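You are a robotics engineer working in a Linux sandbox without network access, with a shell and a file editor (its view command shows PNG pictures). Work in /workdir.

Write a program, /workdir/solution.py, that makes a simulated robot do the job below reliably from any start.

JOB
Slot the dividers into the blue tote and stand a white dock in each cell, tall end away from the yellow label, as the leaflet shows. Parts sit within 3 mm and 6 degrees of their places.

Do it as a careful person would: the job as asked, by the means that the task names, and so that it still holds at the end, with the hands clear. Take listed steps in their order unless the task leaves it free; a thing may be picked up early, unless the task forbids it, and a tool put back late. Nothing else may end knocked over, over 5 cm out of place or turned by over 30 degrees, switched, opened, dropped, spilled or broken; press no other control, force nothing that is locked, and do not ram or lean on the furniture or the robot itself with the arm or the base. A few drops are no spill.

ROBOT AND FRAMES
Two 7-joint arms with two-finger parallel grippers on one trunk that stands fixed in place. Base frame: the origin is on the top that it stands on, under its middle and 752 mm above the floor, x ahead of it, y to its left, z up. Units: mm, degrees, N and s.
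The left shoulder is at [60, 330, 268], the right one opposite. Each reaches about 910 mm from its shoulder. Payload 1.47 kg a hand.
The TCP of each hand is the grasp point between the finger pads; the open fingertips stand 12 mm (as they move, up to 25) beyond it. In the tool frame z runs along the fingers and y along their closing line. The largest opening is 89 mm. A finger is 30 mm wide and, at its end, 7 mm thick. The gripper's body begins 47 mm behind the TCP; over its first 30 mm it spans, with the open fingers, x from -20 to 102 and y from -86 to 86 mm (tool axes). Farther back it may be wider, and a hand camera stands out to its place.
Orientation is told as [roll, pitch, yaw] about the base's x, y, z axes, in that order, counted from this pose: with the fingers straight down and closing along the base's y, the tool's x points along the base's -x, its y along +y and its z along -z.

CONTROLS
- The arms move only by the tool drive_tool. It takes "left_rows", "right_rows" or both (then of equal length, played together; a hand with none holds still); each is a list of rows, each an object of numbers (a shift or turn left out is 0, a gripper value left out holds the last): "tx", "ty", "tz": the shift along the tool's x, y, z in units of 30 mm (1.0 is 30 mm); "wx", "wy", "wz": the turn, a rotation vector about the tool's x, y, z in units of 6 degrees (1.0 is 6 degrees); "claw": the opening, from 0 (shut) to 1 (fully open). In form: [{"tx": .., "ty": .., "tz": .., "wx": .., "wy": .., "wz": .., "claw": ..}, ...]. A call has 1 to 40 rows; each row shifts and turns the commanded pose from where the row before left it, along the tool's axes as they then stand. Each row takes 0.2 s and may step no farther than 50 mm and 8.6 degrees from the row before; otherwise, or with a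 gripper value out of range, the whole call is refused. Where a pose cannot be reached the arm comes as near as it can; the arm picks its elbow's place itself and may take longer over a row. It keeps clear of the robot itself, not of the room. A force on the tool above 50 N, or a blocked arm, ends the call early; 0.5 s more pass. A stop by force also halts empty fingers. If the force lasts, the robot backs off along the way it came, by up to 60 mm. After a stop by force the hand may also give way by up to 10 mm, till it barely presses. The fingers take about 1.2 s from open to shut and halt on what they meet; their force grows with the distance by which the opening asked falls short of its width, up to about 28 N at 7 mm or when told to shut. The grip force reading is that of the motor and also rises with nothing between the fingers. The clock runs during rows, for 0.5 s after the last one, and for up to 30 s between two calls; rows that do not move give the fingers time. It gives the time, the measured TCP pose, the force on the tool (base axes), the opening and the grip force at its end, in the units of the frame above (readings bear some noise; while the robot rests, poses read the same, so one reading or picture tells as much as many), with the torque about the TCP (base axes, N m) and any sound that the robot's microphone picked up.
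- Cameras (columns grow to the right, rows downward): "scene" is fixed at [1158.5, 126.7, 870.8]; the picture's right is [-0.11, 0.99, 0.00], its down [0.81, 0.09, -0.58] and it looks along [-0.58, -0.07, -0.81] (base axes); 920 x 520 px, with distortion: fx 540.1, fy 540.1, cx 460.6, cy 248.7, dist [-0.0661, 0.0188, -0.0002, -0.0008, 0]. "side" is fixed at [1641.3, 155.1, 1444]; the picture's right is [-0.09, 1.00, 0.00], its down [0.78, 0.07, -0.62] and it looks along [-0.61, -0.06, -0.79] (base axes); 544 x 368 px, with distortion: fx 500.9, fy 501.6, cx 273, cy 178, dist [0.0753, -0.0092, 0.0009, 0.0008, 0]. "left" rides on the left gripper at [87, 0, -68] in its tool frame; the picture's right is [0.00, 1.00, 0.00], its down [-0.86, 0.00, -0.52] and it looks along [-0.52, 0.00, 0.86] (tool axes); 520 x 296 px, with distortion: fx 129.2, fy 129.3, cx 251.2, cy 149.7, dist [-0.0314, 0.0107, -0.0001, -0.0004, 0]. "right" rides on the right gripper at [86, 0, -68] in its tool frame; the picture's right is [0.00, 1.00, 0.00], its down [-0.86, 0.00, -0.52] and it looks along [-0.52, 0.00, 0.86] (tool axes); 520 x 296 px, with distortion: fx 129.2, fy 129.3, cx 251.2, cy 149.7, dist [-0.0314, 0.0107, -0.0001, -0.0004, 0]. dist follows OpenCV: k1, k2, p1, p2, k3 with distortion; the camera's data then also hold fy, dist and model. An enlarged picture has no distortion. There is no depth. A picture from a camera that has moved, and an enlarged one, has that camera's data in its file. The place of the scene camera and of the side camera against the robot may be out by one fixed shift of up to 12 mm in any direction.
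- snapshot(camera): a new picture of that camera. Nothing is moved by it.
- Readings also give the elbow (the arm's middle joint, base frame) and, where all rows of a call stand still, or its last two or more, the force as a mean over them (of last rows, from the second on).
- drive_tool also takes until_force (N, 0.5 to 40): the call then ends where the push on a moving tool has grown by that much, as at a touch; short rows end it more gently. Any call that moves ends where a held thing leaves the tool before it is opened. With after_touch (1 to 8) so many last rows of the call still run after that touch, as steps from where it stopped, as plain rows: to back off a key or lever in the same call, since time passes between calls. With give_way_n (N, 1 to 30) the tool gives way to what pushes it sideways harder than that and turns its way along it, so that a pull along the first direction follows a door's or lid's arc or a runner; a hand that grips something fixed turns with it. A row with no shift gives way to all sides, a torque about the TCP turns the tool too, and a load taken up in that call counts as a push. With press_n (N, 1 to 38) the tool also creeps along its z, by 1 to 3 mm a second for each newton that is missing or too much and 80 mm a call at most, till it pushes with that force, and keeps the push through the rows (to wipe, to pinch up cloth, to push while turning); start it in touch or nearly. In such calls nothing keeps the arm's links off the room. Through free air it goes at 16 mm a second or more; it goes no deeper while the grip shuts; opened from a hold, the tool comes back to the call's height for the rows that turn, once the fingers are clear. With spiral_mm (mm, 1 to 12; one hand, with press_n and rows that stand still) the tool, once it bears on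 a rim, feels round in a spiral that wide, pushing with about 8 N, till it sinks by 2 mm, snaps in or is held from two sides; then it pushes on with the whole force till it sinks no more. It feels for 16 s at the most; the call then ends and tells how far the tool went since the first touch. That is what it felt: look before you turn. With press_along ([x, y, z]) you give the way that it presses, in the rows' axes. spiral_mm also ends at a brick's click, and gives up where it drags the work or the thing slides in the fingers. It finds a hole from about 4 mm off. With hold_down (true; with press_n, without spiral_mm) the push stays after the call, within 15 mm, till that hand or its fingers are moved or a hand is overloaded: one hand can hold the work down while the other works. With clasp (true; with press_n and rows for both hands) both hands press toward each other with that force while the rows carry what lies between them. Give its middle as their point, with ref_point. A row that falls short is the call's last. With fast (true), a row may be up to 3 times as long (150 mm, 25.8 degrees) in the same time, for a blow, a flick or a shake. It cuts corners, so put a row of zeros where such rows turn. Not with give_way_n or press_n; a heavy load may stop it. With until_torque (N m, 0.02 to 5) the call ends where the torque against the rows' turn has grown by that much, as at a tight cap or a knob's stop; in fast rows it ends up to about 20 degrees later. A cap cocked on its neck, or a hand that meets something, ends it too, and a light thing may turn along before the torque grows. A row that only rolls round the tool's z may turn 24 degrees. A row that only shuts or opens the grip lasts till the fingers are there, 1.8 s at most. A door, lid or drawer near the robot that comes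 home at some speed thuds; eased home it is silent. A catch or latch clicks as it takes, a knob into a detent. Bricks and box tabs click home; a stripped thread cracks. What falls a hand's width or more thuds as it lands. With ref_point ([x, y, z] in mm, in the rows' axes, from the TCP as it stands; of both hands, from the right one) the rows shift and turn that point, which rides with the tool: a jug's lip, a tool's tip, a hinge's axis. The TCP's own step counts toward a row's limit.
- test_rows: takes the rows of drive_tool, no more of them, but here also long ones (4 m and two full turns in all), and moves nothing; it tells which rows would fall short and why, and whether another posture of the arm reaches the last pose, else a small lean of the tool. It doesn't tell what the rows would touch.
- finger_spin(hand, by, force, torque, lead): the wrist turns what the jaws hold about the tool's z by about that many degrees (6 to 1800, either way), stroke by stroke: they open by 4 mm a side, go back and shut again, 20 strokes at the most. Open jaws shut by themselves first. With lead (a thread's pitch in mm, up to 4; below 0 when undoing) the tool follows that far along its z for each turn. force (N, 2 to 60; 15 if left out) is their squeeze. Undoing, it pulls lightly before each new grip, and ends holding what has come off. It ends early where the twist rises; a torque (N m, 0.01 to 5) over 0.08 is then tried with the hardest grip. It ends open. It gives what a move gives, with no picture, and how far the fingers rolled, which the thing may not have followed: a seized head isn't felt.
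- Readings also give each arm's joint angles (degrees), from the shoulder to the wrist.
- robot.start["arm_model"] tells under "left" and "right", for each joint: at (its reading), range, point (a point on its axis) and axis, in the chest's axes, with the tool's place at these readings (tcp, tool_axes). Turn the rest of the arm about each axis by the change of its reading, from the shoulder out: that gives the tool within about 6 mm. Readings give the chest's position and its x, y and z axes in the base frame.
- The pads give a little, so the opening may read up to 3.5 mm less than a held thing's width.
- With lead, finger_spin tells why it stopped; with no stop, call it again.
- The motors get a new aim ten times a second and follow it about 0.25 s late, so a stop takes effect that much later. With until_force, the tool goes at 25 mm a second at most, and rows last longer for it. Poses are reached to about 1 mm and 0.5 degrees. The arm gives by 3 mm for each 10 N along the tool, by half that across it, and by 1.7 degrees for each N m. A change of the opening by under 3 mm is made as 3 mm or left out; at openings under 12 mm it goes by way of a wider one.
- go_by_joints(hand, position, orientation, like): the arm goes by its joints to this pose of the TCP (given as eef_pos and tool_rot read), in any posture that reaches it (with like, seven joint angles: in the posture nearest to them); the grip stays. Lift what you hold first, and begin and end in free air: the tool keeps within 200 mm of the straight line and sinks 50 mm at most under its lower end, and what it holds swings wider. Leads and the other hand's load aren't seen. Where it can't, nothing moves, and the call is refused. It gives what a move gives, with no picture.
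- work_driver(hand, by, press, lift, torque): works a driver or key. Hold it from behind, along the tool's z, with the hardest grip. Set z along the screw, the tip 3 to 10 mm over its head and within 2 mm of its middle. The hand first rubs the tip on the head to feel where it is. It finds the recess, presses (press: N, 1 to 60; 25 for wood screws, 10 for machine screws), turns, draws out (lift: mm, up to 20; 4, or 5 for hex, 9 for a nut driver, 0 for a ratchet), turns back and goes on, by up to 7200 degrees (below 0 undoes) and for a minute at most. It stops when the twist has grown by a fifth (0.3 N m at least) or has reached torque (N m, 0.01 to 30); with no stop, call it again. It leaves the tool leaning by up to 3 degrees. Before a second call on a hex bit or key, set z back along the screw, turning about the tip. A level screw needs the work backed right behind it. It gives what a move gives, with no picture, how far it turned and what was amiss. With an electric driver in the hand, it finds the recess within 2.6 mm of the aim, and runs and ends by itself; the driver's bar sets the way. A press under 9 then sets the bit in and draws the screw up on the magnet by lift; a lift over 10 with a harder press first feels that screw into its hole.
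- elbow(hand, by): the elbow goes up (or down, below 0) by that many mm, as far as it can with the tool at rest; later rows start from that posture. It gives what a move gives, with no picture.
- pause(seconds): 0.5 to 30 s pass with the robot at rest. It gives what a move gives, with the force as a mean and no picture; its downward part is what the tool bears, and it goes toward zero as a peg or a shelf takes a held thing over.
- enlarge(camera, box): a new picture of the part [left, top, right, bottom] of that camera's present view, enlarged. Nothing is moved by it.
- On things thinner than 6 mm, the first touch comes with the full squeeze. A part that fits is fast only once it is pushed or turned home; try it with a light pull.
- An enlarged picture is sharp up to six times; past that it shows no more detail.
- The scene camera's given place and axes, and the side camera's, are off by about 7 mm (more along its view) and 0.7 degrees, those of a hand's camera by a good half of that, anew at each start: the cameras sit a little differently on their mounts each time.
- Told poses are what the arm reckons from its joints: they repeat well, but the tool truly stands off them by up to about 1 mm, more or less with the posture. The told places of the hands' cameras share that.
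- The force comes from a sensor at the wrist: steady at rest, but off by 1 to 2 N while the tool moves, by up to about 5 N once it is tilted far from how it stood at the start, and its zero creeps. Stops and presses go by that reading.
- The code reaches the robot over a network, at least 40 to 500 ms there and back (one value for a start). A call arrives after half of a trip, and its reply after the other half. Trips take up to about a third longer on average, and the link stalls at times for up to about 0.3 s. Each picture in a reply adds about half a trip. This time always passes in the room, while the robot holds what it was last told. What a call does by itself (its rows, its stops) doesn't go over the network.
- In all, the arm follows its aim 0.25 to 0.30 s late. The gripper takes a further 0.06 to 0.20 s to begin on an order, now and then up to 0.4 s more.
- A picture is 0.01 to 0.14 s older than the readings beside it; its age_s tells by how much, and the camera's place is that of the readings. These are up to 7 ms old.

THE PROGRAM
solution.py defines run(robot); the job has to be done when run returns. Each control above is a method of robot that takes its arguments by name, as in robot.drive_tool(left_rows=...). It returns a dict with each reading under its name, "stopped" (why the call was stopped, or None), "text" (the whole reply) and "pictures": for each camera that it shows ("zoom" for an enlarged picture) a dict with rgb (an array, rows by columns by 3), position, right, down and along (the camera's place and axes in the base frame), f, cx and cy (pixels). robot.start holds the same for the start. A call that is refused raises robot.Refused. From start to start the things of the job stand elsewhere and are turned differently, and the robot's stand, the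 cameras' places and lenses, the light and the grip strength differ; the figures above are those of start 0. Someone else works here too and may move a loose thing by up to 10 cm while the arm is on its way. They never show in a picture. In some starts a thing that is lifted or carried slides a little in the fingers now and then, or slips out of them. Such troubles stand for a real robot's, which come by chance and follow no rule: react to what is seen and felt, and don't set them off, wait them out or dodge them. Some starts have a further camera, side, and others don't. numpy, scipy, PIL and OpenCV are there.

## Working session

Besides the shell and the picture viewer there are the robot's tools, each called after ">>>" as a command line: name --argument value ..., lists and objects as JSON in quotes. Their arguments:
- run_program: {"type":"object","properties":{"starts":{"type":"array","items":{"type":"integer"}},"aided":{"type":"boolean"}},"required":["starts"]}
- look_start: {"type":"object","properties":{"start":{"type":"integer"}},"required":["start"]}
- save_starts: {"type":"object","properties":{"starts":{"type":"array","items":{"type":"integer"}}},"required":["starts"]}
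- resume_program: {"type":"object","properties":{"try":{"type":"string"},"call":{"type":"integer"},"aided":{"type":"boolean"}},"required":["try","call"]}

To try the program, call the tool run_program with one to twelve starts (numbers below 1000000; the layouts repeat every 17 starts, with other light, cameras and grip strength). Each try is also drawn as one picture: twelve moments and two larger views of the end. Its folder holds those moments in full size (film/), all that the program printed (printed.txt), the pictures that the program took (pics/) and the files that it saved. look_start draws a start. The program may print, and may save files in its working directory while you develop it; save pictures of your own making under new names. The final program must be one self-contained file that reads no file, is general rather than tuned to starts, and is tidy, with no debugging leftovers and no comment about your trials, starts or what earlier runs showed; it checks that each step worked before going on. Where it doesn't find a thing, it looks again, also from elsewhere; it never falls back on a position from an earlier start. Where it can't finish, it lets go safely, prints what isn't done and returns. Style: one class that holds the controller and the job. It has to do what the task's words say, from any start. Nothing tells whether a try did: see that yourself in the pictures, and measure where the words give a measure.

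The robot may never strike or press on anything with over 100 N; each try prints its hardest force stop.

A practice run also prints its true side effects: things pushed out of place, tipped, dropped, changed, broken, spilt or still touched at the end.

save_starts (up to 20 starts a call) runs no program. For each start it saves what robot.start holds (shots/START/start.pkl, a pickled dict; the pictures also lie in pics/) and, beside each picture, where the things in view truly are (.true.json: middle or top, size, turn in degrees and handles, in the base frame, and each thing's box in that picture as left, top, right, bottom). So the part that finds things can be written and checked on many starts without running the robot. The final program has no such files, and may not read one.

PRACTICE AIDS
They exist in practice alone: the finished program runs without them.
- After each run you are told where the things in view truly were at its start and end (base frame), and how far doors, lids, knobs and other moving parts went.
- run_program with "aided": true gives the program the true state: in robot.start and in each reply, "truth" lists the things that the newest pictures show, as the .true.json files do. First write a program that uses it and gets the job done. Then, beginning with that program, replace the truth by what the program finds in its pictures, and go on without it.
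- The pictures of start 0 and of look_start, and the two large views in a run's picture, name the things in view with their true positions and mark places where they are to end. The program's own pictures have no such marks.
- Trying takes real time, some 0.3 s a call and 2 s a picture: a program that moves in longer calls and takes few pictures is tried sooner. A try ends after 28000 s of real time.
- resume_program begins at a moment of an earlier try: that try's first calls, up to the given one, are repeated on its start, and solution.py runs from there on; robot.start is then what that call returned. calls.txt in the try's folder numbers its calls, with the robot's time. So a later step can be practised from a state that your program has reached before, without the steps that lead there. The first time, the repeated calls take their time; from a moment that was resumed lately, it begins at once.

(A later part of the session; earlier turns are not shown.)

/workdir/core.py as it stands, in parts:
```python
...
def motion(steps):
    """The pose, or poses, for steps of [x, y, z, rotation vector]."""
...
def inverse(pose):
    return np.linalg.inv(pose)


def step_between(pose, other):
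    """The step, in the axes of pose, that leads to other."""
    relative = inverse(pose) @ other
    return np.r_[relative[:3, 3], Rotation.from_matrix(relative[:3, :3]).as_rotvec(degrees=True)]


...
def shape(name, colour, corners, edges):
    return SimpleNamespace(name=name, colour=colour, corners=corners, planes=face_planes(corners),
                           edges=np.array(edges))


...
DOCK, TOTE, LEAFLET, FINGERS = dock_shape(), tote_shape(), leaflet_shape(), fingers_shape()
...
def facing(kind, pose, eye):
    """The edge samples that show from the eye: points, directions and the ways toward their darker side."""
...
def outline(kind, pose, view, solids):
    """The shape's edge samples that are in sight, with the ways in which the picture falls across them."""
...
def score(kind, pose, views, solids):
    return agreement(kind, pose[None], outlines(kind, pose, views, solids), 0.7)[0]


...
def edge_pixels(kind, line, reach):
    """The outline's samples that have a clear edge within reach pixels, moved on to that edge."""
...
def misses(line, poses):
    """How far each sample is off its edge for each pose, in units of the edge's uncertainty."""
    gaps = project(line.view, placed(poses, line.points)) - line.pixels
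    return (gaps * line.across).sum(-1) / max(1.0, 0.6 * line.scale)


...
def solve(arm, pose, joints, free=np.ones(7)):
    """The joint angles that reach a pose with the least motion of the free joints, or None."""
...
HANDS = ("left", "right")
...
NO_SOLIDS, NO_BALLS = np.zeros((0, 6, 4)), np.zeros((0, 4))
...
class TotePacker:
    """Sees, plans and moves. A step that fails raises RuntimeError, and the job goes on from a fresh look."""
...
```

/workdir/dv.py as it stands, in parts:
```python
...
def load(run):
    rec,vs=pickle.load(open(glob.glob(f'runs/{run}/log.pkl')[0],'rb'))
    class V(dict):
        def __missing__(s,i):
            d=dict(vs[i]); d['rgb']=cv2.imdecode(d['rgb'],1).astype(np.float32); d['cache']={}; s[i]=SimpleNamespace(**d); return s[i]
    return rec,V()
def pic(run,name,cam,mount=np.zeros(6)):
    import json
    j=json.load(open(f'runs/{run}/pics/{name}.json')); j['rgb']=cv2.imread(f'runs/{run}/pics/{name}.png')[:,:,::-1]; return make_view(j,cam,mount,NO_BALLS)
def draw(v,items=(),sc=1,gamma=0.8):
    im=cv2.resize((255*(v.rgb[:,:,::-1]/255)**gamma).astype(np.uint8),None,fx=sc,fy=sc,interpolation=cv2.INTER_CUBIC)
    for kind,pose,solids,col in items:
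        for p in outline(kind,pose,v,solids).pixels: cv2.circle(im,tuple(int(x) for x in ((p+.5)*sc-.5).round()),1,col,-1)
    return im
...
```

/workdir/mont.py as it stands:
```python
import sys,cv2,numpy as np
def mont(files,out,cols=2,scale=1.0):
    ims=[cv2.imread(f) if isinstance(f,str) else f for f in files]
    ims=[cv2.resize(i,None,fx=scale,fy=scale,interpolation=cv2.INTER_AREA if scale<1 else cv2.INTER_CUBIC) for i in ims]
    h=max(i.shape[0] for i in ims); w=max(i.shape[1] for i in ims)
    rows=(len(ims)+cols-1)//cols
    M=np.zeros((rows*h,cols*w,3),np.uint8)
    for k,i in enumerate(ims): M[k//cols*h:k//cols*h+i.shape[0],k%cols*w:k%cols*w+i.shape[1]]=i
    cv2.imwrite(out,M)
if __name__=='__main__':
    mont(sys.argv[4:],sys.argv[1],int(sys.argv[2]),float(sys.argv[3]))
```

```bash
cd /workdir && cat src/f_job.py
```

```text
    # -------- keeping track of the parts

    def missing(self, kind):
        return sum(place.kind is kind for place in self.places) - sum(thing.kind is kind for thing in self.things)

    def forget(self, thing):
        self.things = [other for other in self.things if other is not thing]

    def fit(self, kind, pose, spread, views, *without):
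        """The part that the views show near a pose, with a score that tells how plainly."""
        solids = np.vstack([self.solids(*without), self.furniture()])
        pose = polish(kind, search(kind, pose, spread, views, solids), spread, views, solids, pose)
        plainness = score(kind, pose, views, solids)
        flat = settled(kind, inverse(self.tote) @ pose)
        if flat is not None:
            pose = polish(kind, self.tote @ flat, level_spread(flat, 2, 2), views, solids)
        return SimpleNamespace(kind=kind, pose=pose, score=plainness)

    def adopt(self, found):
        """Adds the plainest of the parts found, as far as such parts are missing and have room there."""
        for thing in sorted(found, key=lambda thing: -thing.score):
            core = np.c_[placed(thing.pose, 0.6 * thing.kind.corners), np.full(8, 3)]
            taken = (clearances(core, self.solids()[len(self.ground):]) < 0).any(1).mean() > 0.3
            if thing.score > SEEN and self.missing(thing.kind) and not taken:
                self.things.append(thing)

    def survey(self, point, fallen=False):
        """Looks at the parts round a point from several sides; with fallen, also for parts in any attitude."""
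        frame = shift([*point[:2], self.tote[2, 3]]) @ turn(Z, self.heading())
        region, views = placed(frame, box((-130, 130), (-190, 190), (20,))), []
        for heading in (0, 90, 180, -90) if fallen else (0, 180):
            views.append(self.view(self.go_look(frame[:3, 3], 220, self.heading() + heading), region))
        views += [self.view(camera, region) for camera in self.fixed_cameras]
        for thing in self.things:
            if np.linalg.norm(thing.pose[:2, 3] - point[:2]) < 200:
                if self.fit(thing.kind, thing.pose, np.full(6, 1.5), views, thing).score < 0.8 * SEEN:
                    self.forget(thing)
        found = []
        for kind, view in product(filter(self.missing, (LONG, CROSS, DOCK)), views[:2]):
            for pose in match(kind, frame @ attitudes(kind, fallen), view, 220, 8):
                if not any(other.kind is kind and other.score > 1.5 * SEEN and apart(other.pose, pose)[0] < 15
                           for other in found + self.things):
                    found += [self.fit(kind, guess, [4, 4, 3, 3, 3, 3], views)
                              for guess in (lookalikes(kind, pose) if fallen or kind is DOCK else [pose])]
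        self.adopt(found)

    def find_parts(self, hints=()):
        """Looks round until every part is accounted for, first at the hints."""
        near = list(placed(self.tote, box((-250, 250), (10,), (0,))))
        far = list(placed(self.tote, box((0, -330, 330), (-110, 130), (0,))))
        for point, fallen in [*product(hints, (False, True)), *product(near + far, (False,)),
                              *product(far + near, (True,))]:
            if any(map(self.missing, (LONG, CROSS, DOCK))):
                self.survey(point, fallen)

    def seated(self, thing):
        return any(fills(thing, place) for place in self.places)

    def open_places(self):
        return [place for place in self.places if not any(fills(thing, place) for thing in self.things)]

    # -------- planning

    def approach(self, hand, thing, pose, opening):
        """The cost of bringing the tool to a pose, with the postures behind it and above it; or None."""
        arm, balls, solids = self.arms[hand], hand_balls(min(opening, WIDEST)), self.solids(thing)
        if (pose[2, 2] > -0.45 or np.linalg.norm(pose[:3, 3] - 247 * pose[:3, 2] - arm.points[0]) > 725
                or clearances(moved_balls(pose, balls), solids).min() < -2):
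            return None
        best = None
        for swivel in (0, -30, 30):
            postures = [posture(arm, pose, swivel)]
            if postures[0] is not None:
                postures += [solve(arm, stop, postures[0]) for stop in
                             (pose @ shift(-20 * Z), pose @ shift(-HOVER * Z), shift(HOVER * Z) @ pose)]
            if any(joints is None for joints in postures):
                continue
            room = self.room(hand, postures, balls, solids, MARGIN)
            cost = abs(swivel) / 60 + (AMPLE_ROOM - room) ** 2 / 5
            if room > 0 and (best is None or cost < best.cost):
                best = SimpleNamespace(cost=cost, behind=postures[2], above=postures[3])
        return best

    def plan(self, thing, grasps, targets):
        """The cheapest way to carry a thing to one of the target poses, or None."""
        best = None
        for hold, hand in product(sorted(grasps, key=lambda hold: hold.cost), HANDS):
            if best and best.cost <= hold.cost:
                break
            start = thing.pose @ hold.start
            failures = sum(max(apart(start, failed)) < 8 for failed in self.failed_grips)
            taking = self.approach(hand, thing, start, hold.opening)
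            for target in targets if taking else ():
                leaving = self.approach(hand, thing, target @ hold.held, release_opening(hold.width))
                if leaving:
                    swing = np.abs(taking.above - leaving.above).max() + np.abs(taking.above - self.joints(hand))[1]
                    cost = hold.cost + taking.cost + leaving.cost + swing / 200 + 8 * failures
                    if best is None or cost < best.cost:
                        best = SimpleNamespace(cost=cost, thing=thing, hand=hand, hold=hold, target=target,
                                               taking=taking, leaving=leaving)
        return best

    def plan_aside(self, thing):
        """A way to put a thing where, and as, it can be taken for seating."""
        if thing.kind is DOCK:
            spots = [spot for spot in self.free_spots if
                     all(np.linalg.norm(other.pose[:3, 3] - spot) > 70 for other in self.things)]
            targets = [shift(spot) @ turn(Z, self.heading() + yaw) for spot in spots for yaw in range(0, 360, 90)]
        else:
            targets = [self.tote @ shift([0, y, RIM + 1.2]) @ turn(Z, yaw) @ turn(X, roll)
                       for y, yaw, roll in product((-60, 0), (0, 180), (90, -90))]
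        goal = next(place for place in self.open_places() if place.kind is thing.kind)
        origin, useful = thing.pose, []
        for thing.pose in sorted(targets, key=lambda target: apart(origin, target)[0]):
            if len(useful) < 8 and self.plan_seating(thing, goal, 2 if thing.kind is DOCK else None):
                useful.append(thing.pose)
        thing.pose = origin
        return self.plan(thing, moving_grasps(thing.kind, origin), useful)

    def plan_seating(self, thing, place, choice=None):
        grasps = sorted(seating_grasps(thing.kind, thing.pose), key=lambda hold: hold.cost)[:choice]
        return self.plan(thing, grasps, twins(thing.kind, shift(DOCK_RELEASE * (thing.kind is DOCK) * Z) @ place.pose))

    def plan_next(self, place):
        """The next carry toward filling a place, or None. What lies in the tote goes first, then what is nearest."""
        def urgency(thing):
            inside = np.abs(step_between(self.tote, thing.pose)[:2]).max() < 125
            return not inside, min(np.linalg.norm(thing.pose[:3, 3] - arm.points[0]) for arm in self.arms.values())

        loose = sorted((thing for thing in self.things if thing.kind is place.kind and not self.seated(thing)),
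                       key=urgency)
        for _, group in groupby(loose, key=lambda thing: urgency(thing)[0]):
            group = list(group)
            for plan in chain((self.plan_seating(thing, place) for thing in group), map(self.plan_aside, group)):
                if plan:
                    return plan
        return None

    def plan_leaflet(self, place):
        """Where the leaflet has to stand for the next carry to become possible."""
        origin = self.leaflet
        try:
            for offset in (0, 130, -130, 190, -190):
                self.leaflet = self.leaflet_home @ shift(offset * X)
                way = np.linspace(placed(origin, LEAFLET.edges[:, 0]), placed(self.leaflet, LEAFLET.edges[:, 0]), 8)
                way = np.vstack(way)
                if (clearances(np.c_[way, np.full(len(way), 4)], self.solids()[len(LEVELS):]).min() > 0
                        and clearances(self.trunk, self.furniture()).min() > 0 and self.plan_next(place)):
                    return self.leaflet
        finally:
            self.leaflet = origin
        raise RuntimeError(f"no {place.kind.name} can be taken")

    # -------- carrying

    def check_load(self):
        """Raises if what was held is no longer between the fingers."""
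        if self.load and ("left the tool" in str(self.readings["stopped"])
                          or self.opening(self.load.hand) < 0.55 * self.load.hold.width):
            thing, self.load = self.load.thing, None
            self.forget(thing)
            raise RuntimeError(f"a {thing.kind.name} slipped out")

    def pick(self, plan):
        hand, thing, hold = plan.hand, plan.thing, plan.hold
        self.reach(hand, plan.taking.behind)
        self.set_jaws(hand, hold.opening + 30)
        views = [self.view(hand, placed(thing.pose, 1.3 * thing.kind.corners))]
        seen = max((self.fit(thing.kind, pose, level_spread(pose, 3, 2), views, thing)
                    for pose in (lookalikes(DOCK, thing.pose) if thing.kind is DOCK else [thing.pose])),
                   key=lambda seen: seen.score)
        if seen.score < SEEN:
            self.forget(thing)
            raise RuntimeError(f"a {thing.kind.name} is not where it was")
        turned, thing.pose = apart(thing.pose, seen.pose)[1] > 15, seen.pose
        if turned:
            raise RuntimeError(f"a {thing.kind.name} stands another way round than it seemed to")
        start = thing.pose @ hold.start
        self.set_jaws(hand, hold.opening)
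        self.glide(hand, start @ shift(-(HOVER - 15) * Z))
        self.glide(hand, start, pace=4, force=6)
        if apart(self.tool(hand), start)[0] < 4:
            if hold.draw:
                self.glide(hand, start @ shift(-hold.draw * Z), pace=0.8, opening=12)
            self.set_jaws(hand, 0)
        if abs(self.opening(hand) - hold.width) > 0.8 + 0.2 * hold.width:
            self.failed_grips.append(start)
            self.forget(thing)
            self.let_go(hand, hold.opening)
            raise RuntimeError(f"a {thing.kind.name} could not be gripped")
        plan.grip, self.load = hold.held, plan
        self.glide(hand, shift(HOVER * Z) @ self.tool(hand))
        self.check_load()

    def tote_views(self, hand, kind, pose):
        """Close views of a part at the tote, each set right by the tote's rim."""
        points = np.vstack([placed(pose, kind.corners), placed(self.tote, TOTE.corners[1::2])])
        views = [self.view(camera, points) for camera in [hand] + self.fixed_cameras]
        for view in views:
            self.anchor(view, TOTE, self.tote, [1, 1, 1, 0.3, 0.3, 0.3])
        close = self.view(hand, placed(pose, 1.2 * kind.corners))
        close.pose = views[0].pose
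        return [close] + views[1:]

    def line_up(self, goal):
        """Moves the load to a pose in free air, by where the pictures show it to be in the fingers."""
        load = self.load
        for _ in range(3):
            self.glide(load.hand, goal @ load.grip)
            self.check_load()
            load.thing.pose = self.tool(load.hand) @ inverse(load.grip)
            views = self.tote_views(load.hand, load.thing.kind, load.thing.pose)
            seen = self.fit(load.thing.kind, load.thing.pose, slide_spread(load.grip), views, load.thing)
            grip = inverse(seen.pose) @ self.tool(load.hand)
            if seen.score > SEEN and max(apart(grip, load.hold.held)) < 15 and self.can_glide(load.hand, goal @ grip):
                load.grip = grip
            if corner_gap(seen.kind, seen.pose, goal) < 1.2:
                break
        self.glide(load.hand, goal @ load.grip)

    def lower(self, target):
        """Lowers the load on to a target pose, and tells whether it came down there."""
        load = self.load
        rise = 8 + max(0, self.tote[2, 3] + RIM - lowest(load.thing.kind, target))
        self.line_up(shift(rise * Z) @ target)
        self.glide(load.hand, shift(-1.5 * Z) @ target @ load.grip, pace=3, force=5)
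        short = self.tool(load.hand)[2, 3] - (target @ load.grip)[2, 3]
        if short > 8:
            self.check_load()
            self.glide(load.hand, shift((rise - short) * Z) @ self.tool(load.hand))
        return short <= 8

    def let_go(self, hand, opening):
        self.load = None
        self.set_jaws(hand, opening)
        self.glide(hand, self.tool(hand) @ shift(-HOVER * Z))

    def put(self, plan):
        """Sets the load down at its target, or else where it came from, and sees how it stands."""
        hand, thing, origin, target = plan.hand, plan.thing, plan.thing.pose, plan.target
        self.travel(hand, plan.leaving.above)
        if not any(self.lower(target) for _ in range(3)):
            target = origin
            self.glide(hand, skeleton(self.arms[hand], plan.leaving.above)[0])
            self.travel(hand, plan.taking.above)
            self.lower(origin)
        self.let_go(hand, release_opening(self.opening(hand)))
        thing.pose = target
        seen = self.fit(thing.kind, target, [2, 2, 3, 1, 1, 2], self.tote_views(hand, thing.kind, target), thing)
        thing.pose = seen.pose
        if seen.score < SEEN or corner_gap(thing.kind, seen.pose, target) > 8:
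            self.forget(thing)
            raise RuntimeError(f"a {thing.kind.name} did not stay as it was put")
        if thing.kind is DOCK and origin[2, 2] > 0.998 and abs(lowest(DOCK, origin) - self.tote[2, 3]) < 2.5:
            self.free_spots.append(origin[:3, 3])

    def move_leaflet(self, goal):
        """Takes the leaflet by its top edge and moves it along its length, barely off the table."""
        ways = [(self.approach(hand, None, self.leaflet @ hold.held, hold.opening), hand, hold)
                for hand, hold in product(HANDS, leaflet_grasps())]
        ways = [(way, hand, hold) for way, hand, hold in ways
                if way and solve(self.arms[hand], goal @ hold.held, way.behind) is not None]
        if not ways:
            raise RuntimeError("the leaflet is out of reach")
        way, hand, hold = min(ways, key=lambda choice: choice[0].cost + choice[2].cost + abs(choice[0].behind[6]) / 90)
        self.reach(hand, way.behind)
        self.set_jaws(hand, hold.opening)
        if self.glide(hand, self.leaflet @ hold.held, force=4):
            self.set_jaws(hand, 0)
            for stop in (shift(4 * Z) @ self.leaflet, shift(4 * Z) @ goal, goal):
                self.glide(hand, stop @ hold.held)
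            self.leaflet = self.tool(hand) @ inverse(hold.held)
        self.let_go(hand, hold.opening)
        self.park(hand)
        self.find_leaflet([self.view(camera) for camera in self.lenses])

    # -------- the job

    def free_hands(self):
        """Sets down what is still held, and lifts the hands off the work."""
        if self.load:
            hand, thing = self.load.hand, self.load.thing
            self.glide(hand, shift(-self.tool(hand)[2, 3] * Z) @ self.tool(hand), pace=4, force=4)
            self.let_go(hand, release_opening(self.opening(hand)))
            self.forget(thing)
        for hand in HANDS:
            if self.tool(hand)[2, 3] < 110:
                self.glide(hand, shift((120 - self.tool(hand)[2, 3]) * Z) @ self.tool(hand))

    def pack(self):
        hints, setbacks = [], 0
        for _ in range(90):
            try:
                if not self.places:
                    self.find_workplace()
                self.find_parts(hints)
                if not self.open_places():
                    return
                plan = self.plan_next(self.open_places()[0])
                if plan:
                    self.pick(plan)
                    self.put(plan)
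                    hints, setbacks = [], 0
                else:
                    self.move_leaflet(self.plan_leaflet(self.open_places()[0]))
            except (RuntimeError, self.robot.Refused) as setback:
                print(f"Setback: {setback}.")
                hints = [min((self.tool(hand)[:3, 3] for hand in HANDS), key=lambda point: point[2])]
                self.free_hands()
                setbacks += 1
                if setbacks > 7:
                    return

    def run(self):
        self.pack()
        for _ in range(3):
            if self.places and corner_gap(LEAFLET, self.leaflet, self.leaflet_home) > 20:
                with suppress(RuntimeError, self.robot.Refused):
                    self.move_leaflet(self.leaflet_home)
        for hand in HANDS:
            with suppress(RuntimeError, self.robot.Refused):
                self.park(hand)
        undone = [place.kind.name for place in self.open_places()] if self.places else ["everything"]
        print("Not in place: " + ", ".join(undone) + "." if undone else "The tote is packed.")


def run(robot):
    TotePacker(robot).run()
```

```bash
cd /workdir && cat dev.py && cat dv.py && cat lg.py && cat t9b.py && cat ed.py build.sh
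```

```text
# ================= DEV ONLY
import sys, pickle, time, traceback
np.set_printoptions(precision=1, suppress=True, linewidth=200)
def slim(v):
    d = dict(vars(v)); d['cache'] = {}; d['rgb'] = cv2.imencode('.png', v.rgb.astype(np.uint8))[1]; return d
class Dev(TotePacker):
    def __init__(s, robot):
        s.rec = []; s.n = 0; s.t0 = time.time(); s.depth = 0; s.vs = {}
        super().__init__(robot)
    def loc(s, p): return step_between(s.tote, p) if s.tote is not None else step_between(np.eye(4), p)
    def call(s, control, **a):
        s.n += 1
        try: r = super().call(control, **a)
        except s.robot.Refused as e:
            print('REFUSED', s.n, control, e); raise
        if r.get('stopped'): print('  stop', s.n, control, r['stopped'][:60], *[np.array(s.readings[h + '_wrist_force']) for h in HANDS if h + '_rows' in a])
        if control == 'go_by_joints':
            d = s.joints(a['hand']) - a['like']
            if np.abs(d).max() > 8: print('  like off', s.n, np.array(a['like']), d)
        return r
    def err(s, kind, pose):
        T = [t for t in s.readings.get('truth') or [] if kind.name in t['name']]
        if not T: return ''
        t = min(T, key=lambda t: np.linalg.norm(t['centre'] - pose[:3, 3]))
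        y = np.degrees(np.arctan2(pose[1, 0], pose[0, 0])); m = 360 if kind is DOCK else 180
        return 'ERR %s yaw %.1f tilt %.0f/%s' % ((pose[:3, 3] - t['centre']) @ s.tote[:3, :3], (y - t['yaw'] + m / 2) % m - m / 2, np.degrees(np.arccos(np.clip(pose[2, 2], -1, 1))), t['tilt'])
    def keep(s, views):
        for v in views:
            if not hasattr(v, 'id'): v.id = len(s.vs); s.vs[v.id] = slim(v)
        return [v.id for v in views]
    def fit(s, kind, pose, spread, views, *without):
        r = super().fit(kind, pose, spread, views, *without); who = [f.name for f in traceback.extract_stack() if f.name in ('pick', 'put', 'line_up', 'survey', 'inspect')][-1]
        s.rec.append(dict(who=who, n=s.n, kind=kind.name, pose=pose, spread=spread, views=s.keep(views), solids=s.solids(*without).astype(np.float32), out=r.pose, score=r.score, truth=s.readings.get('truth'), tote=s.tote))
        if who != 'survey': print('  fit', len(s.rec) - 1, who, kind.name, '%.2f' % r.score, 'moved', step_between(pose, r.pose), s.err(kind, r.pose))
        return r
    def anchor(s, view, kind, pose, spread, *a):
        p = view.pose; r = super().anchor(view, kind, pose, spread, *a); d = step_between(pose, view.pose @ inverse(p) @ pose)
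        if r < .45 or spread[0] > 2 or np.abs(d[:2]).max() > 1.8: print('    anchor', view.camera, kind.name, d, '%.2f' % r, s.keep([view]))
        return r
    def adopt(s, found):
        n = len(s.things); super().adopt(found)
        for t in s.things[n:]: print('  adopt', t.kind.name, '%.2f' % t.score, s.loc(t.pose), s.err(t.kind, t.pose))
        rest = sorted((f for f in found if all(np.linalg.norm(f.pose[:3, 3] - t.pose[:3, 3]) > 20 for t in s.things)), key=lambda f: -f.score)
        for f in rest[:2]: print('  other', f.kind.name, '%.2f' % f.score, s.loc(f.pose))
    def forget(s, t): print('  forget', t.kind.name, s.loc(t.pose)); super().forget(t)
    def survey(s, point, *a, **k): print('SURVEY', s.n, s.loc(shift(point))[:3], a, 'real %.0f' % (time.time() - s.t0)); return super().survey(point, *a, **k)
    def find_workplace(s):
        super().find_workplace(); print('TOTE', step_between(np.eye(4), s.tote), 'leaflet', s.loc(s.leaflet), s.mounts)
    def move_leaflet(s, g):
        print('LEAFLET', s.n, s.loc(s.leaflet), '->', s.loc(g)); super().move_leaflet(g); print('  now', s.n, s.loc(s.leaflet))
    def pick(s, p):
        print('PICK', s.n, p.thing.kind.name, p.hand, 'cost %.1f %.1f %.1f' % (p.hold.cost, p.taking.cost, p.leaving.cost), s.loc(p.thing.pose), '->', s.loc(p.target)[[0, 1, 2, 5]], 'lean %.0f' % np.degrees(np.arccos(-(p.thing.pose @ p.hold.start)[2, 2] * .999999)), 'w', p.hold.width, 't', s.readings['t'], 'real %.0f' % (time.time() - s.t0))
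        super().pick(p); print('  opening', s.opening(p.hand))
    def lower(s, target):
        l = s.load; r = super().lower(target); print('  lower', r, (s.tool(l.hand) - target @ l.grip)[:3, 3] @ s.tote[:3, :3], 'opening', s.opening(l.hand), np.array(s.readings[l.hand + '_wrist_force'])); return r
def run(robot):
    sys.stdout = open('log.txt', 'w', buffering=1); d = Dev(robot)
    try: d.run()
    except Exception: traceback.print_exc(file=sys.stdout)
    print('END calls', d.n, 't', d.readings['t'], 'real %.0f' % (time.time() - d.t0))
    pickle.dump((d.rec, d.vs), open('log.pkl', 'wb')); sys.stdout.close(); sys.stdout = sys.__stdout__
"""offline helpers for dev logs"""
from core import *
import pickle,sys,glob,time
from mont import mont
np.set_printoptions(precision=1,suppress=True,linewidth=200)
K={k.name:k for k in (DOCK,LONG,CROSS,TOTE)}
def load(run):
    rec,vs=pickle.load(open(glob.glob(f'runs/{run}/log.pkl')[0],'rb'))
    class V(dict):
        def __missing__(s,i):
            d=dict(vs[i]); d['rgb']=cv2.imdecode(d['rgb'],1).astype(np.float32); d['cache']={}; s[i]=SimpleNamespace(**d); return s[i]
    return rec,V()
def pic(run,name,cam,mount=np.zeros(6)):
    import json
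    j=json.load(open(f'runs/{run}/pics/{name}.json')); j['rgb']=cv2.imread(f'runs/{run}/pics/{name}.png')[:,:,::-1]; return make_view(j,cam,mount,NO_BALLS)
def draw(v,items=(),sc=1,gamma=0.8):
    im=cv2.resize((255*(v.rgb[:,:,::-1]/255)**gamma).astype(np.uint8),None,fx=sc,fy=sc,interpolation=cv2.INTER_CUBIC)
    for kind,pose,solids,col in items:
        for p in outline(kind,pose,v,solids).pixels: cv2.circle(im,tuple(int(x) for x in ((p+.5)*sc-.5).round()),1,col,-1)
    return im
def show(rec,V,ids,cols=3,w=520,out='v/a.png',only=None):
    ims=[]
    for i in ids:
        r=rec[i]
        for k in r['views'][:only]: ims.append(draw(V[k],[(K[r['kind']],r['out'],r['solids'],(0,0,255))],w/V[k].rgb.shape[1])[:int(w*.6)])
    mont(ims,out,cols,1)
if __name__=='__main__':
    rec,V=load(sys.argv[1]); show(rec,V,[int(i) for i in sys.argv[3:]],int(sys.argv[2]))
"""compact digest of dev logs: python3 lg.py RUNGLOB"""
import sys,glob,re,numpy as np
np.set_printoptions(precision=1,suppress=True,linewidth=200)
for f in sorted(glob.glob(f'runs/{sys.argv[1]}*/log.txt')):
    L=open(f).read().split('\n'); print('=====',f.split('/')[1],L[-3][:90],L[-2]); st={}; last=None; n=0
    for l in L:
        m=re.match(r'\s+(?:fit (\d+) )?(pick|put|line_up|adopt|inspect) (dock|long|cross)\D*? ([-\d.]+) .*ERR \[(.*?)\] yaw (\S+)',l); bad=False
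        if m:
            e=np.r_[np.array(m[5].split(),float),float(m[6])]; k=(m[2],m[3]=='dock'); far=np.abs(e[:2]).max()>30
            st.setdefault(k,[]).append(np.r_[float(m[4]),e*(not far)]); bad=float(m[4])<.43 or (not far and (np.abs(e)>[2.5,2.5,3.5,5]).any())
        if (bad or re.match(r'Setback|REFUSED|Trace|\w+Error|LEAF|  now|  forget|  like|  lower False|  DROP',l) or ('  stop' in l and 'changed' not in l)) and l!=last:
            n+=1
            if n<=int(sys.argv[2]) if len(sys.argv)>2 else 12: print(re.sub(r'\s+',' ',l)[:170])
            last=l
    print(' | '.join('%s%s %d min %.2f max %s'%(k[0],'D' if k[1] else '',len(v),np.min(v,0)[0],np.abs(v).max(0)[1:]) for k,v in st.items()))
from dv import *
import os
run='014_start9'; rec,V=load(run); F=rec[0]['tote']; M=step_between(V[1].told,V[1].pose)
names=sorted(n[:-4] for n in os.listdir(f'runs/{run}/pics') if n.endswith('zoom.png'))[:4]
vs=[pic(run,n,'left',M) for n in names[1::2]]
print([score(TOTE,F,[v],NO_SOLIDS) for v in vs])
v=pic(run,'003_scene','scene'); d=SimpleNamespace(); TotePacker.find_tote(d,v); print(step_between(F,d.tote))
for rise in (-15,0,15):
    for g in match(TOTE,(shift(rise*Z)@d.tote)[None],vs[0],170,1):
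        p=search(TOTE,g,[4,4,6,0,0,1.5],vs,NO_SOLIDS); print(step_between(F,g),step_between(F,p),score(TOTE,p,vs,NO_SOLIDS))
mont([draw(v,[(TOTE,F,NO_SOLIDS,(0,0,255))]) for v in vs],'v/a.png',2,1)
"""tiny edit helper: rep(file, old, new), cut(file, start_marker, end_marker, new)"""
def path(f): import glob; return glob.glob(f'/workdir/src/{f}_*.py')[0] if len(f)==1 else f
def rep(f,old,new,n=1):
    p=path(f); s=open(p).read(); assert s.count(old)==n,(s.count(old),old); open(p,'w').write(s.replace(old,new))
def cut(f,a,b,new):
    p=path(f); s=open(p).read(); i=s.index(a); j=s.index(b,i+1) if b else len(s); open(p,'w').write(s[:i]+new+s[j:])
#!/bin/sh
# build.sh [extra files...] : core.py = all parts; solution.py = core + extras (dev.py for logging)
cd /workdir; cat src/*.py > core.py; cat core.py "$@" > solution.py; python3 -c "import solution"
```

View /workdir/start0/pics/000_scene.png

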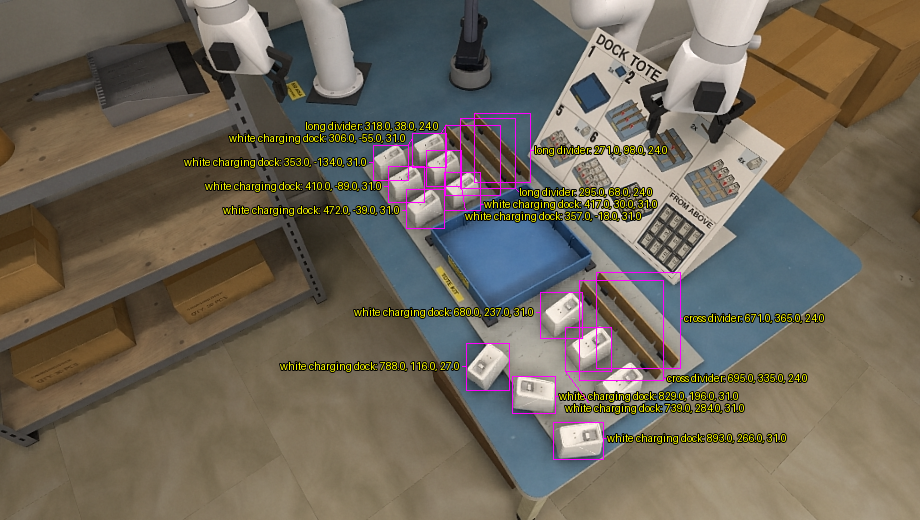

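```bash
cd /workdir && rm -f v/a.png && head -30 runs/014_start9/log.txt | cut -c1-220 && ls runs/014_start9/pics | head -30 && cat > t9c.py <<'EOF'
from dv import *
import os
run='014_start9'; rec,V=load(run); F=rec[0]['tote']; M=step_between(V[1].told,V[1].pose)
names=sorted(n[:-4] for n in os.listdir(f'runs/{run}/pics') if n.endswith('zoom.png'))[:4]
vs=[pic(run,n,'left',M) for n in names[1::2]]
for v in vs: print(v.rgb.shape, v.focal, v.centre, v.dist, step_between(F,v.pose))
mont([draw(v,[(TOTE,F,NO_SOLIDS,(0,0,255))],2) for v in vs],'v/a.png',1,1)
EOF
python3 t9c.py
```

```text
    anchor left fingers [ 3.  -4.5 -4.9  0.   0.  -0. ] 0.63 [0]
    anchor left fingers [-0.  -0.  -0.2 -0.   0.  -0. ] 0.73 [1]
Setback: the tote does not show from close by.
    anchor right fingers [-1.4  3.3  0.  -0.   0.   0. ] 0.52 [2]
    anchor scene station [  3.8   7.7 -13.9   0.3  -0.3  -0.2] 0.49 [3]
    anchor side station [  6.9  -1.1 -12.7  -0.6  -0.2  -0.1] 0.44 [4]
TOTE [531.8  39.2   8.1   0.   -0.   88.6] leaflet [-20.2 199.7  -9.   -0.   -0.    4.3] {'scene': array([-0.2,  5.9, 11.8, -0.1,  0.5, -0.1]), 'right': array([3.3, 1.1, 0.7, 0. , 0. , 0. ]), 'left': array([-4.5,  0.1, -
SURVEY 31 [ -3.  -35.  140.1] (False,) real 40
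  adopt cross divider 0.41 [-32.2 134.1  14.1  -3.1  -2.  178.7] ERR [-271.5   31.5   -1.8] yaw -1.7 tilt 2/180
  other long divider 0.35 [  10.3 -127.5   17.    -0.     0.    -0.1]
  other long divider 0.34 [ -33.9 -130.5    7.     4.4   -3.2  178.4]
SURVEY 39 [ -3.  -35.  140.1] (True,) real 52
  adopt cross divider 0.44 [-214.2   64.    17.     0.    -0.     0. ] ERR [-453.5   -0.6    1. ] yaw -0.3 tilt 0/180
  adopt long divider 0.36 [  22.5 -123.     0.7    4.9   91.4 -150.7] ERR [ 263.3 -184.9  -15.2] yaw 1.1 tilt 63/0
  other cross divider 0.32 [  -4.3 -123.8    3.7   63.7   -4.6    5.6]
  other long divider 0.32 [ -14.4 -125.2   12.4  -56.    -4.    -0.1]
SURVEY 54 [-250.   10.    0.] (False,) real 97
    anchor right fingers [ 0.   0.1  0.1 -0.   0.   0. ] 0.68 [15]
    anchor right fingers [ 0.   0.1  0.1 -0.  -0.   0. ] 0.75 [16]
  adopt long divider 0.68 [-240.6  101.1   17.    -0.     0.     0.1] ERR [0.1 1.2 1.1] yaw -0.3 tilt 0/0
  adopt long divider 0.67 [-240.9  139.    17.     0.     0.     0.1] ERR [-0.3  1.   1.1] yaw -0.3 tilt 0/0
  adopt dock 0.62 [-245.5  -92.7   23.1    0.     0.    -0.3] ERR [0.5 1.5 0.1] yaw -0.7 tilt 0/0
  adopt dock 0.61 [-243.2   -5.2   23.1   -0.     0.     0.5] ERR [1.  0.9 0.1] yaw -0.9 tilt 0/0
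  adopt dock 0.58 [-319.4   -5.3   23.1   -0.     0.    -2.8] ERR [0.8 0.7 0.1] yaw -0.2 tilt 0/0
  adopt dock 0.55 [-166.6   -5.    23.1   -0.    -0.     3.5] ERR [0.5 0.3 0.1] yaw -0.9 tilt 0/0
  adopt dock 0.54 [-165.8  -92.9   23.1    0.    -0.     4. ] ERR [0.2 0.4 0.1] yaw -0.4 tilt 0/0
  adopt dock 0.46 [-367.2  -95.9   22.6    5.4   -5.5 -141.9] ERR [-0.3  1.3  0.7] yaw -9.4 tilt 6/13
  other long divider 0.68 [-240.3   63.2   17.    -0.     0.     0.1]
  other long divider 0.35 [-124.3  192.2   16.3   -0.6   -2.5    2.3]
SURVEY 66 [250.  10.   0.] (False,) real 123
000_left.json
000_left.png
000_right.json
000_right.png
000_scene.json
000_scene.png
000_side.json
000_side.png
003_scene.json
003_scene.png
010_zoom.json
010_zoom.png
011_zoom.json
011_zoom.png
015_zoom.json
015_zoom.png
016_zoom.json
016_zoom.png
020_scene.json
020_scene.png
024_zoom.json
024_zoom.png
028_zoom.json
028_zoom.png
032_zoom.json
032_zoom.png
033_zoom.json
033_zoom.png
034_zoom.json
034_zoom.png
(295, 520, 3) [152.9 152.9] [250.5 180.4] None [  1.6 -45.4 212.6   0.  173.4  48.3]
(295, 520, 3) [153.5 153.5] [250.4 181.2] None [ -8.8  55.2 212.4 148.9   0.4   0.3]
```

View /workdir/v/a.png

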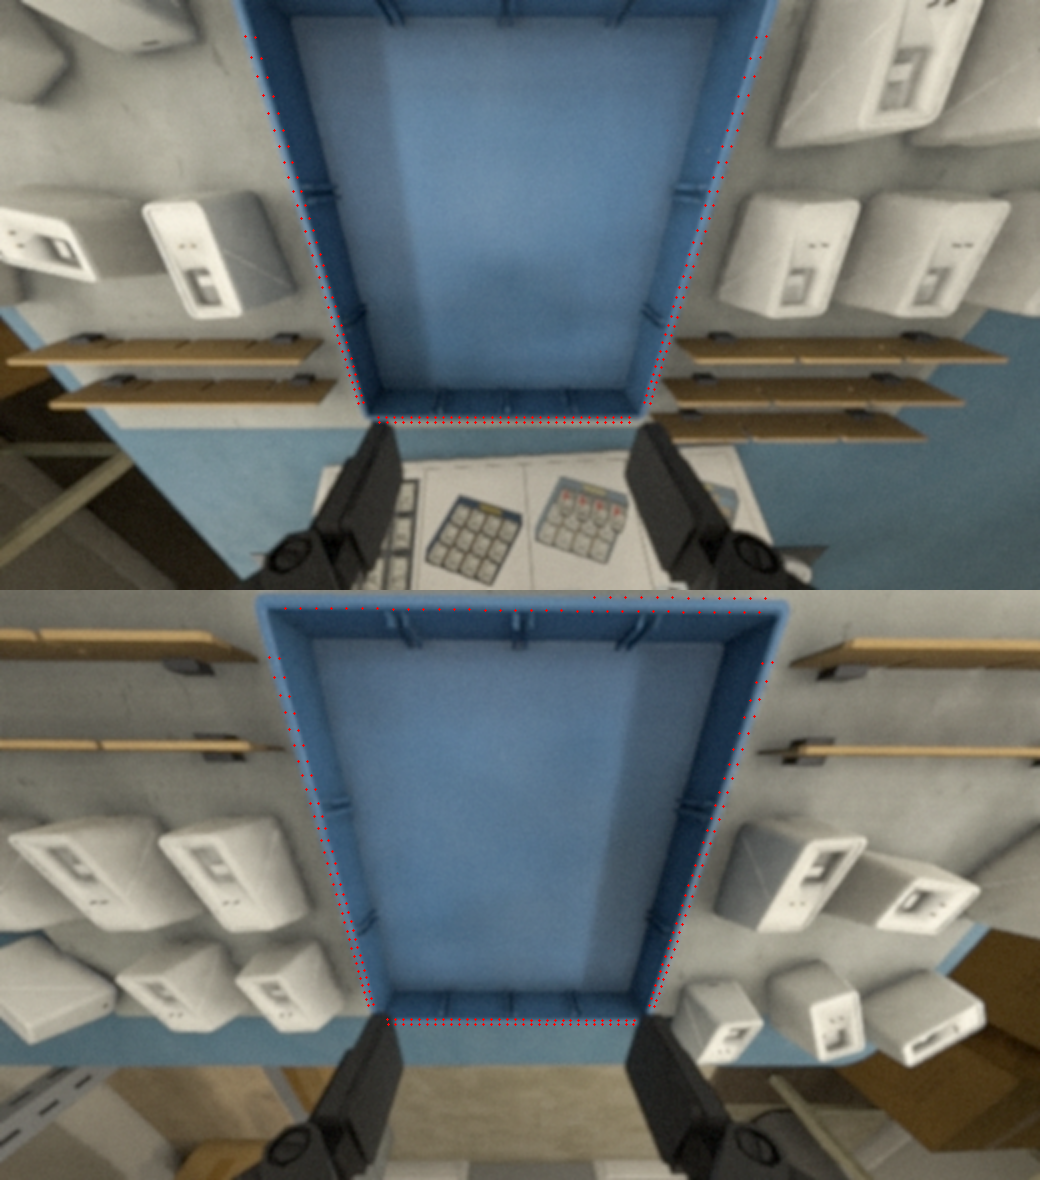

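```bash
cd /workdir && cat > t12.py <<'EOF'
from dv import *
import os
def bundle(items,tote,mount,spread,w=0.2):
    step=np.r_[mount,np.zeros(6)]; stiff=np.maximum(spread,.01)**-2.
    for reach in (4,3,2,1,1):
        lines=[]
        for kind,pose,v in items:
            v.pose=v.told@motion(step[:6]); P=tote@motion(step[6:]) if kind is TOTE else pose
            l=outline(kind,P,v,NO_SOLIDS); lines.append(edge_pixels(kind,l,max(1.5,reach*l.scale*(1 if kind is TOTE else .5))))
        for _ in range(5):
            S=step+.01*np.eye(13,12,-1); E=[]
            for (kind,pose,v),l in zip(items,lines):
                P=tote@motion(S[:,6:]) if kind is TOTE else pose
                E.append(misses(l,v.pose@inverse(v.told@motion(S[:,:6]))@P)*(1 if kind is TOTE else 3))
            n=[len(e[0]) for e in E]; r=[np.sqrt(np.median(e[0]**2)) for e in E]; E=np.hstack(E); rates=(E[1:]-E[0])/.01; W=w*rates/(1+E[0]**2)
            step-=np.linalg.solve(W@rates.T+np.diag(stiff),W@E[0]+stiff*step)
    print(n,np.round(r,2).tolist())
    return step
for run in ('014_start9','014_start0'):
    rec,V=load(run); F=rec[0]['tote']; M=step_between(V[0].told,V[0].pose)
    names=sorted(n[:-4] for n in os.listdir(f'runs/{run}/pics') if n.endswith('zoom.png'))[:7]
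    vs=[pic(run,n,'left',M) for n in names]; print([(n,int(v.focal[0])) for n,v in zip(names,vs)])
    st=pickle.load(open(f'shots/{run[9:]}/start.pkl','rb')); d=TotePacker(SimpleNamespace(start=st)); h=V[0].camera
    tv=[v for v in vs if v.focal[0]<200]; 
    for sel in (tv[:2],tv[2:4]):
      if len(sel)<2: continue
      items=[(FINGERS,V[0].told@inverse(d.on_tool[h]),V[0])]+[(TOTE,None,v) for v in sel]
      for w in (.2,2):
        s=bundle(items,F,M,np.r_[4,4,4,.4,.4,.4,5,5,5,0,0,2],w); print(h,M,np.round(s,2).tolist(),[round(score(k,F@motion(s[6:]) if k is TOTE else p,[v],NO_SOLIDS),2) for k,p,v in items])
EOF
python3 t12.py; grep -n "tote" runs/014_start9/*.txt | head -5; ls runs/014_start9
```

```text
[('010_zoom', 305), ('011_zoom', 152), ('015_zoom', 326), ('016_zoom', 153), ('024_zoom', 151), ('028_zoom', 154), ('032_zoom', 305)]
[71, 131, 188] [0.54, 0.26, 0.26]
left [-4.5 -0.  -5.7  0.  -0.  -0.1] [-3.96, -0.72, -5.62, -0.44, -0.13, -0.02, 0.01, -1.18, -0.09, -0.0, -0.0, -0.06] [np.float64(0.7), np.float64(0.33), np.float64(0.42)]
[71, 131, 188] [0.5, 0.23, 0.26]
left [-4.5 -0.  -5.7  0.  -0.  -0.1] [-3.95, -0.85, -5.63, -0.49, -0.13, -0.02, 0.0, -1.26, -0.1, -0.0, -0.0, -0.06] [np.float64(0.7), np.float64(0.33), np.float64(0.42)]
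[71, 133, 206] [0.53, 0.21, 0.31]
left [-4.5 -0.  -5.7  0.  -0.  -0.1] [-3.89, -0.65, -5.67, -0.39, -0.16, -0.02, -0.06, -0.9, -0.14, -0.0, -0.0, -0.14] [np.float64(0.7), np.float64(0.33), np.float64(0.47)]
[71, 134, 207] [0.52, 0.19, 0.33]
left [-4.5 -0.  -5.7  0.  -0.  -0.1] [-3.82, -0.77, -5.68, -0.44, -0.18, 0.0, -0.06, -0.98, -0.16, -0.0, -0.0, -0.17] [np.float64(0.7), np.float64(0.34), np.float64(0.47)]
[('012_zoom', 304), ('013_zoom', 154), ('017_zoom', 154), ('021_zoom', 308), ('022_zoom', 751), ('023_zoom', 940), ('032_zoom', 321)]
[82, 158, 228] [0.28, 0.2, 0.22]
left [ 2.4  2.4 -6.8  0.   0.   0. ] [2.16, 2.37, -7.16, -0.06, 0.02, -0.13, 0.1, -0.02, 0.35, 0.0, -0.0, 0.18] [np.float64(0.78), np.float64(0.49), np.float64(0.56)]
[82, 158, 228] [0.28, 0.19, 0.21]
left [ 2.4  2.4 -6.8  0.   0.   0. ] [2.11, 2.37, -7.17, -0.06, 0.04, -0.15, 0.1, -0.02, 0.37, 0.0, -0.0, 0.2] [np.float64(0.78), np.float64(0.49), np.float64(0.56)]
runs/014_start9/log.txt:3:Setback: the tote does not show from close by.
calls.txt
film
film.png
log.pkl
log.txt
pics
printed.txt
solution.py
```

```bash
cd /workdir && grep -c "anchor" runs/014_start0/log.txt; grep "anchor" runs/014_start0/log.txt | awk '{print $2,$3,$(NF-1)}' | sort | uniq -c | awk '{printf "%s %s %s x%s; ",$2,$3,$4,$1}'; echo; cat > t13.py <<'EOF'
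from dv import *
import os,copy
E=TOTE.edges; z=E[:,0,2]
parts={n:SimpleNamespace(name='t',colour='blue',edges=E[m]) for n,m in (('outer',z>39),('inner',(z>30)&(z<39)),('foot',z<1))}
def rep(tag,F,v,S=NO_SOLIDS): print(tag,v.camera,int(v.focal[0]),{n:(round(float(score(k,F,[v],S)),2),len(outline(k,F,v,S).points)) for n,k in parts.items() if facing(k,F,v.pose[:3,3]).shape[1]})
for run in ('014_start9','014_start0'):
    rec,V=load(run); F=rec[0]['tote']; M=step_between(V[0].told,V[0].pose)
    names=sorted(n[:-4] for n in os.listdir(f'runs/{run}/pics') if n.endswith('zoom.png'))[:4]
    for v in [pic(run,n,'left',M) for n in names]:
        if v.focal[0]<200: rep(run,F,v)
    for i in (2,3,4):
        if V[i].camera not in HANDS: rep(run,F,V[i])
    for r in [r for r in rec if r['who']=='line_up'][::12]:
        for i in r['views']: rep('lineup',F,V[i],r['solids'])
EOF
python3 t13.py
```

```text
16
left fingers 0.77 x1; left tote 0.00 x4; left tote 0.15 x1; left tote 0.20 x1; left tote 0.24 x1; right fingers 0.71 x2; right fingers 0.72 x1; right tote 0.26 x1; right tote 0.29 x1; right tote 0.55 x1; scene station 0.56 x1; side station 0.52 x1; 
014_start9 left 152 {'outer': (0.68, 96), 'inner': (-0.19, 96)}
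014_start9 left 153 {'outer': (0.69, 107), 'inner': (0.12, 128)}
014_start9 scene 764 {'outer': (0.68, 128), 'inner': (-0.14, 64), 'foot': (0.56, 56)}
014_start9 side 630 {'outer': (0.75, 128), 'inner': (-0.28, 64), 'foot': (0.35, 56)}
lineup right 140 {'outer': (0.76, 103), 'inner': (0.26, 73)}
lineup scene 1836 {'outer': (0.59, 97), 'inner': (0.3, 33), 'foot': (0.63, 56)}
lineup side 1546 {'outer': (0.53, 122), 'inner': (0.21, 58), 'foot': (0.55, 48)}
014_start0 left 154 {'outer': (0.77, 93), 'inner': (0.18, 93)}
014_start0 left 154 {'outer': (0.72, 128), 'inner': (0.32, 128)}
014_start0 scene 751 {'outer': (0.73, 128), 'inner': (0.05, 64), 'foot': (0.53, 56)}
014_start0 side 940 {'outer': (0.66, 128), 'inner': (-0.45, 64), 'foot': (0.46, 56)}
lineup left 140 {'outer': (0.77, 102), 'inner': (0.32, 71)}
lineup scene 1810 {'outer': (0.66, 102), 'inner': (0.4, 38), 'foot': (0.66, 56)}
lineup side 2021 {'outer': (0.6, 103), 'inner': (0.35, 39), 'foot': (0.65, 56)}
lineup left 325 {'outer': (0.49, 37), 'inner': (0.4, 37)}
lineup scene 1665 {'outer': (0.68, 126), 'inner': (0.49, 62), 'foot': (0.67, 56)}
lineup side 1882 {'outer': (0.59, 126), 'inner': (0.45, 62), 'foot': (0.65, 56)}
lineup left 322 {'outer': (0.39, 23), 'inner': (0.21, 4)}
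lineup scene 1810 {'outer': (0.67, 118), 'inner': (0.4, 34), 'foot': (0.67, 56)}
lineup side 2021 {'outer': (0.58, 119), 'inner': (0.42, 38), 'foot': (0.65, 56)}
lineup left 517 {'outer': (0.0, 0), 'inner': (0.0, 0), 'foot': (0.0, 0)}
lineup scene 1645 {'outer': (0.55, 76), 'inner': (0.49, 22), 'foot': (0.63, 50)}
lineup side 1895 {'outer': (0.42, 80), 'inner': (0.46, 22), 'foot': (0.61, 50)}
lineup left 322 {'outer': (0.7, 70), 'inner': (0.62, 41), 'foot': (0.51, 28)}
lineup scene 1810 {'outer': (0.63, 84), 'inner': (0.41, 12), 'foot': (0.66, 52)}
lineup side 2021 {'outer': (0.5, 86), 'inner': (0.47, 15), 'foot': (0.65, 56)}
```

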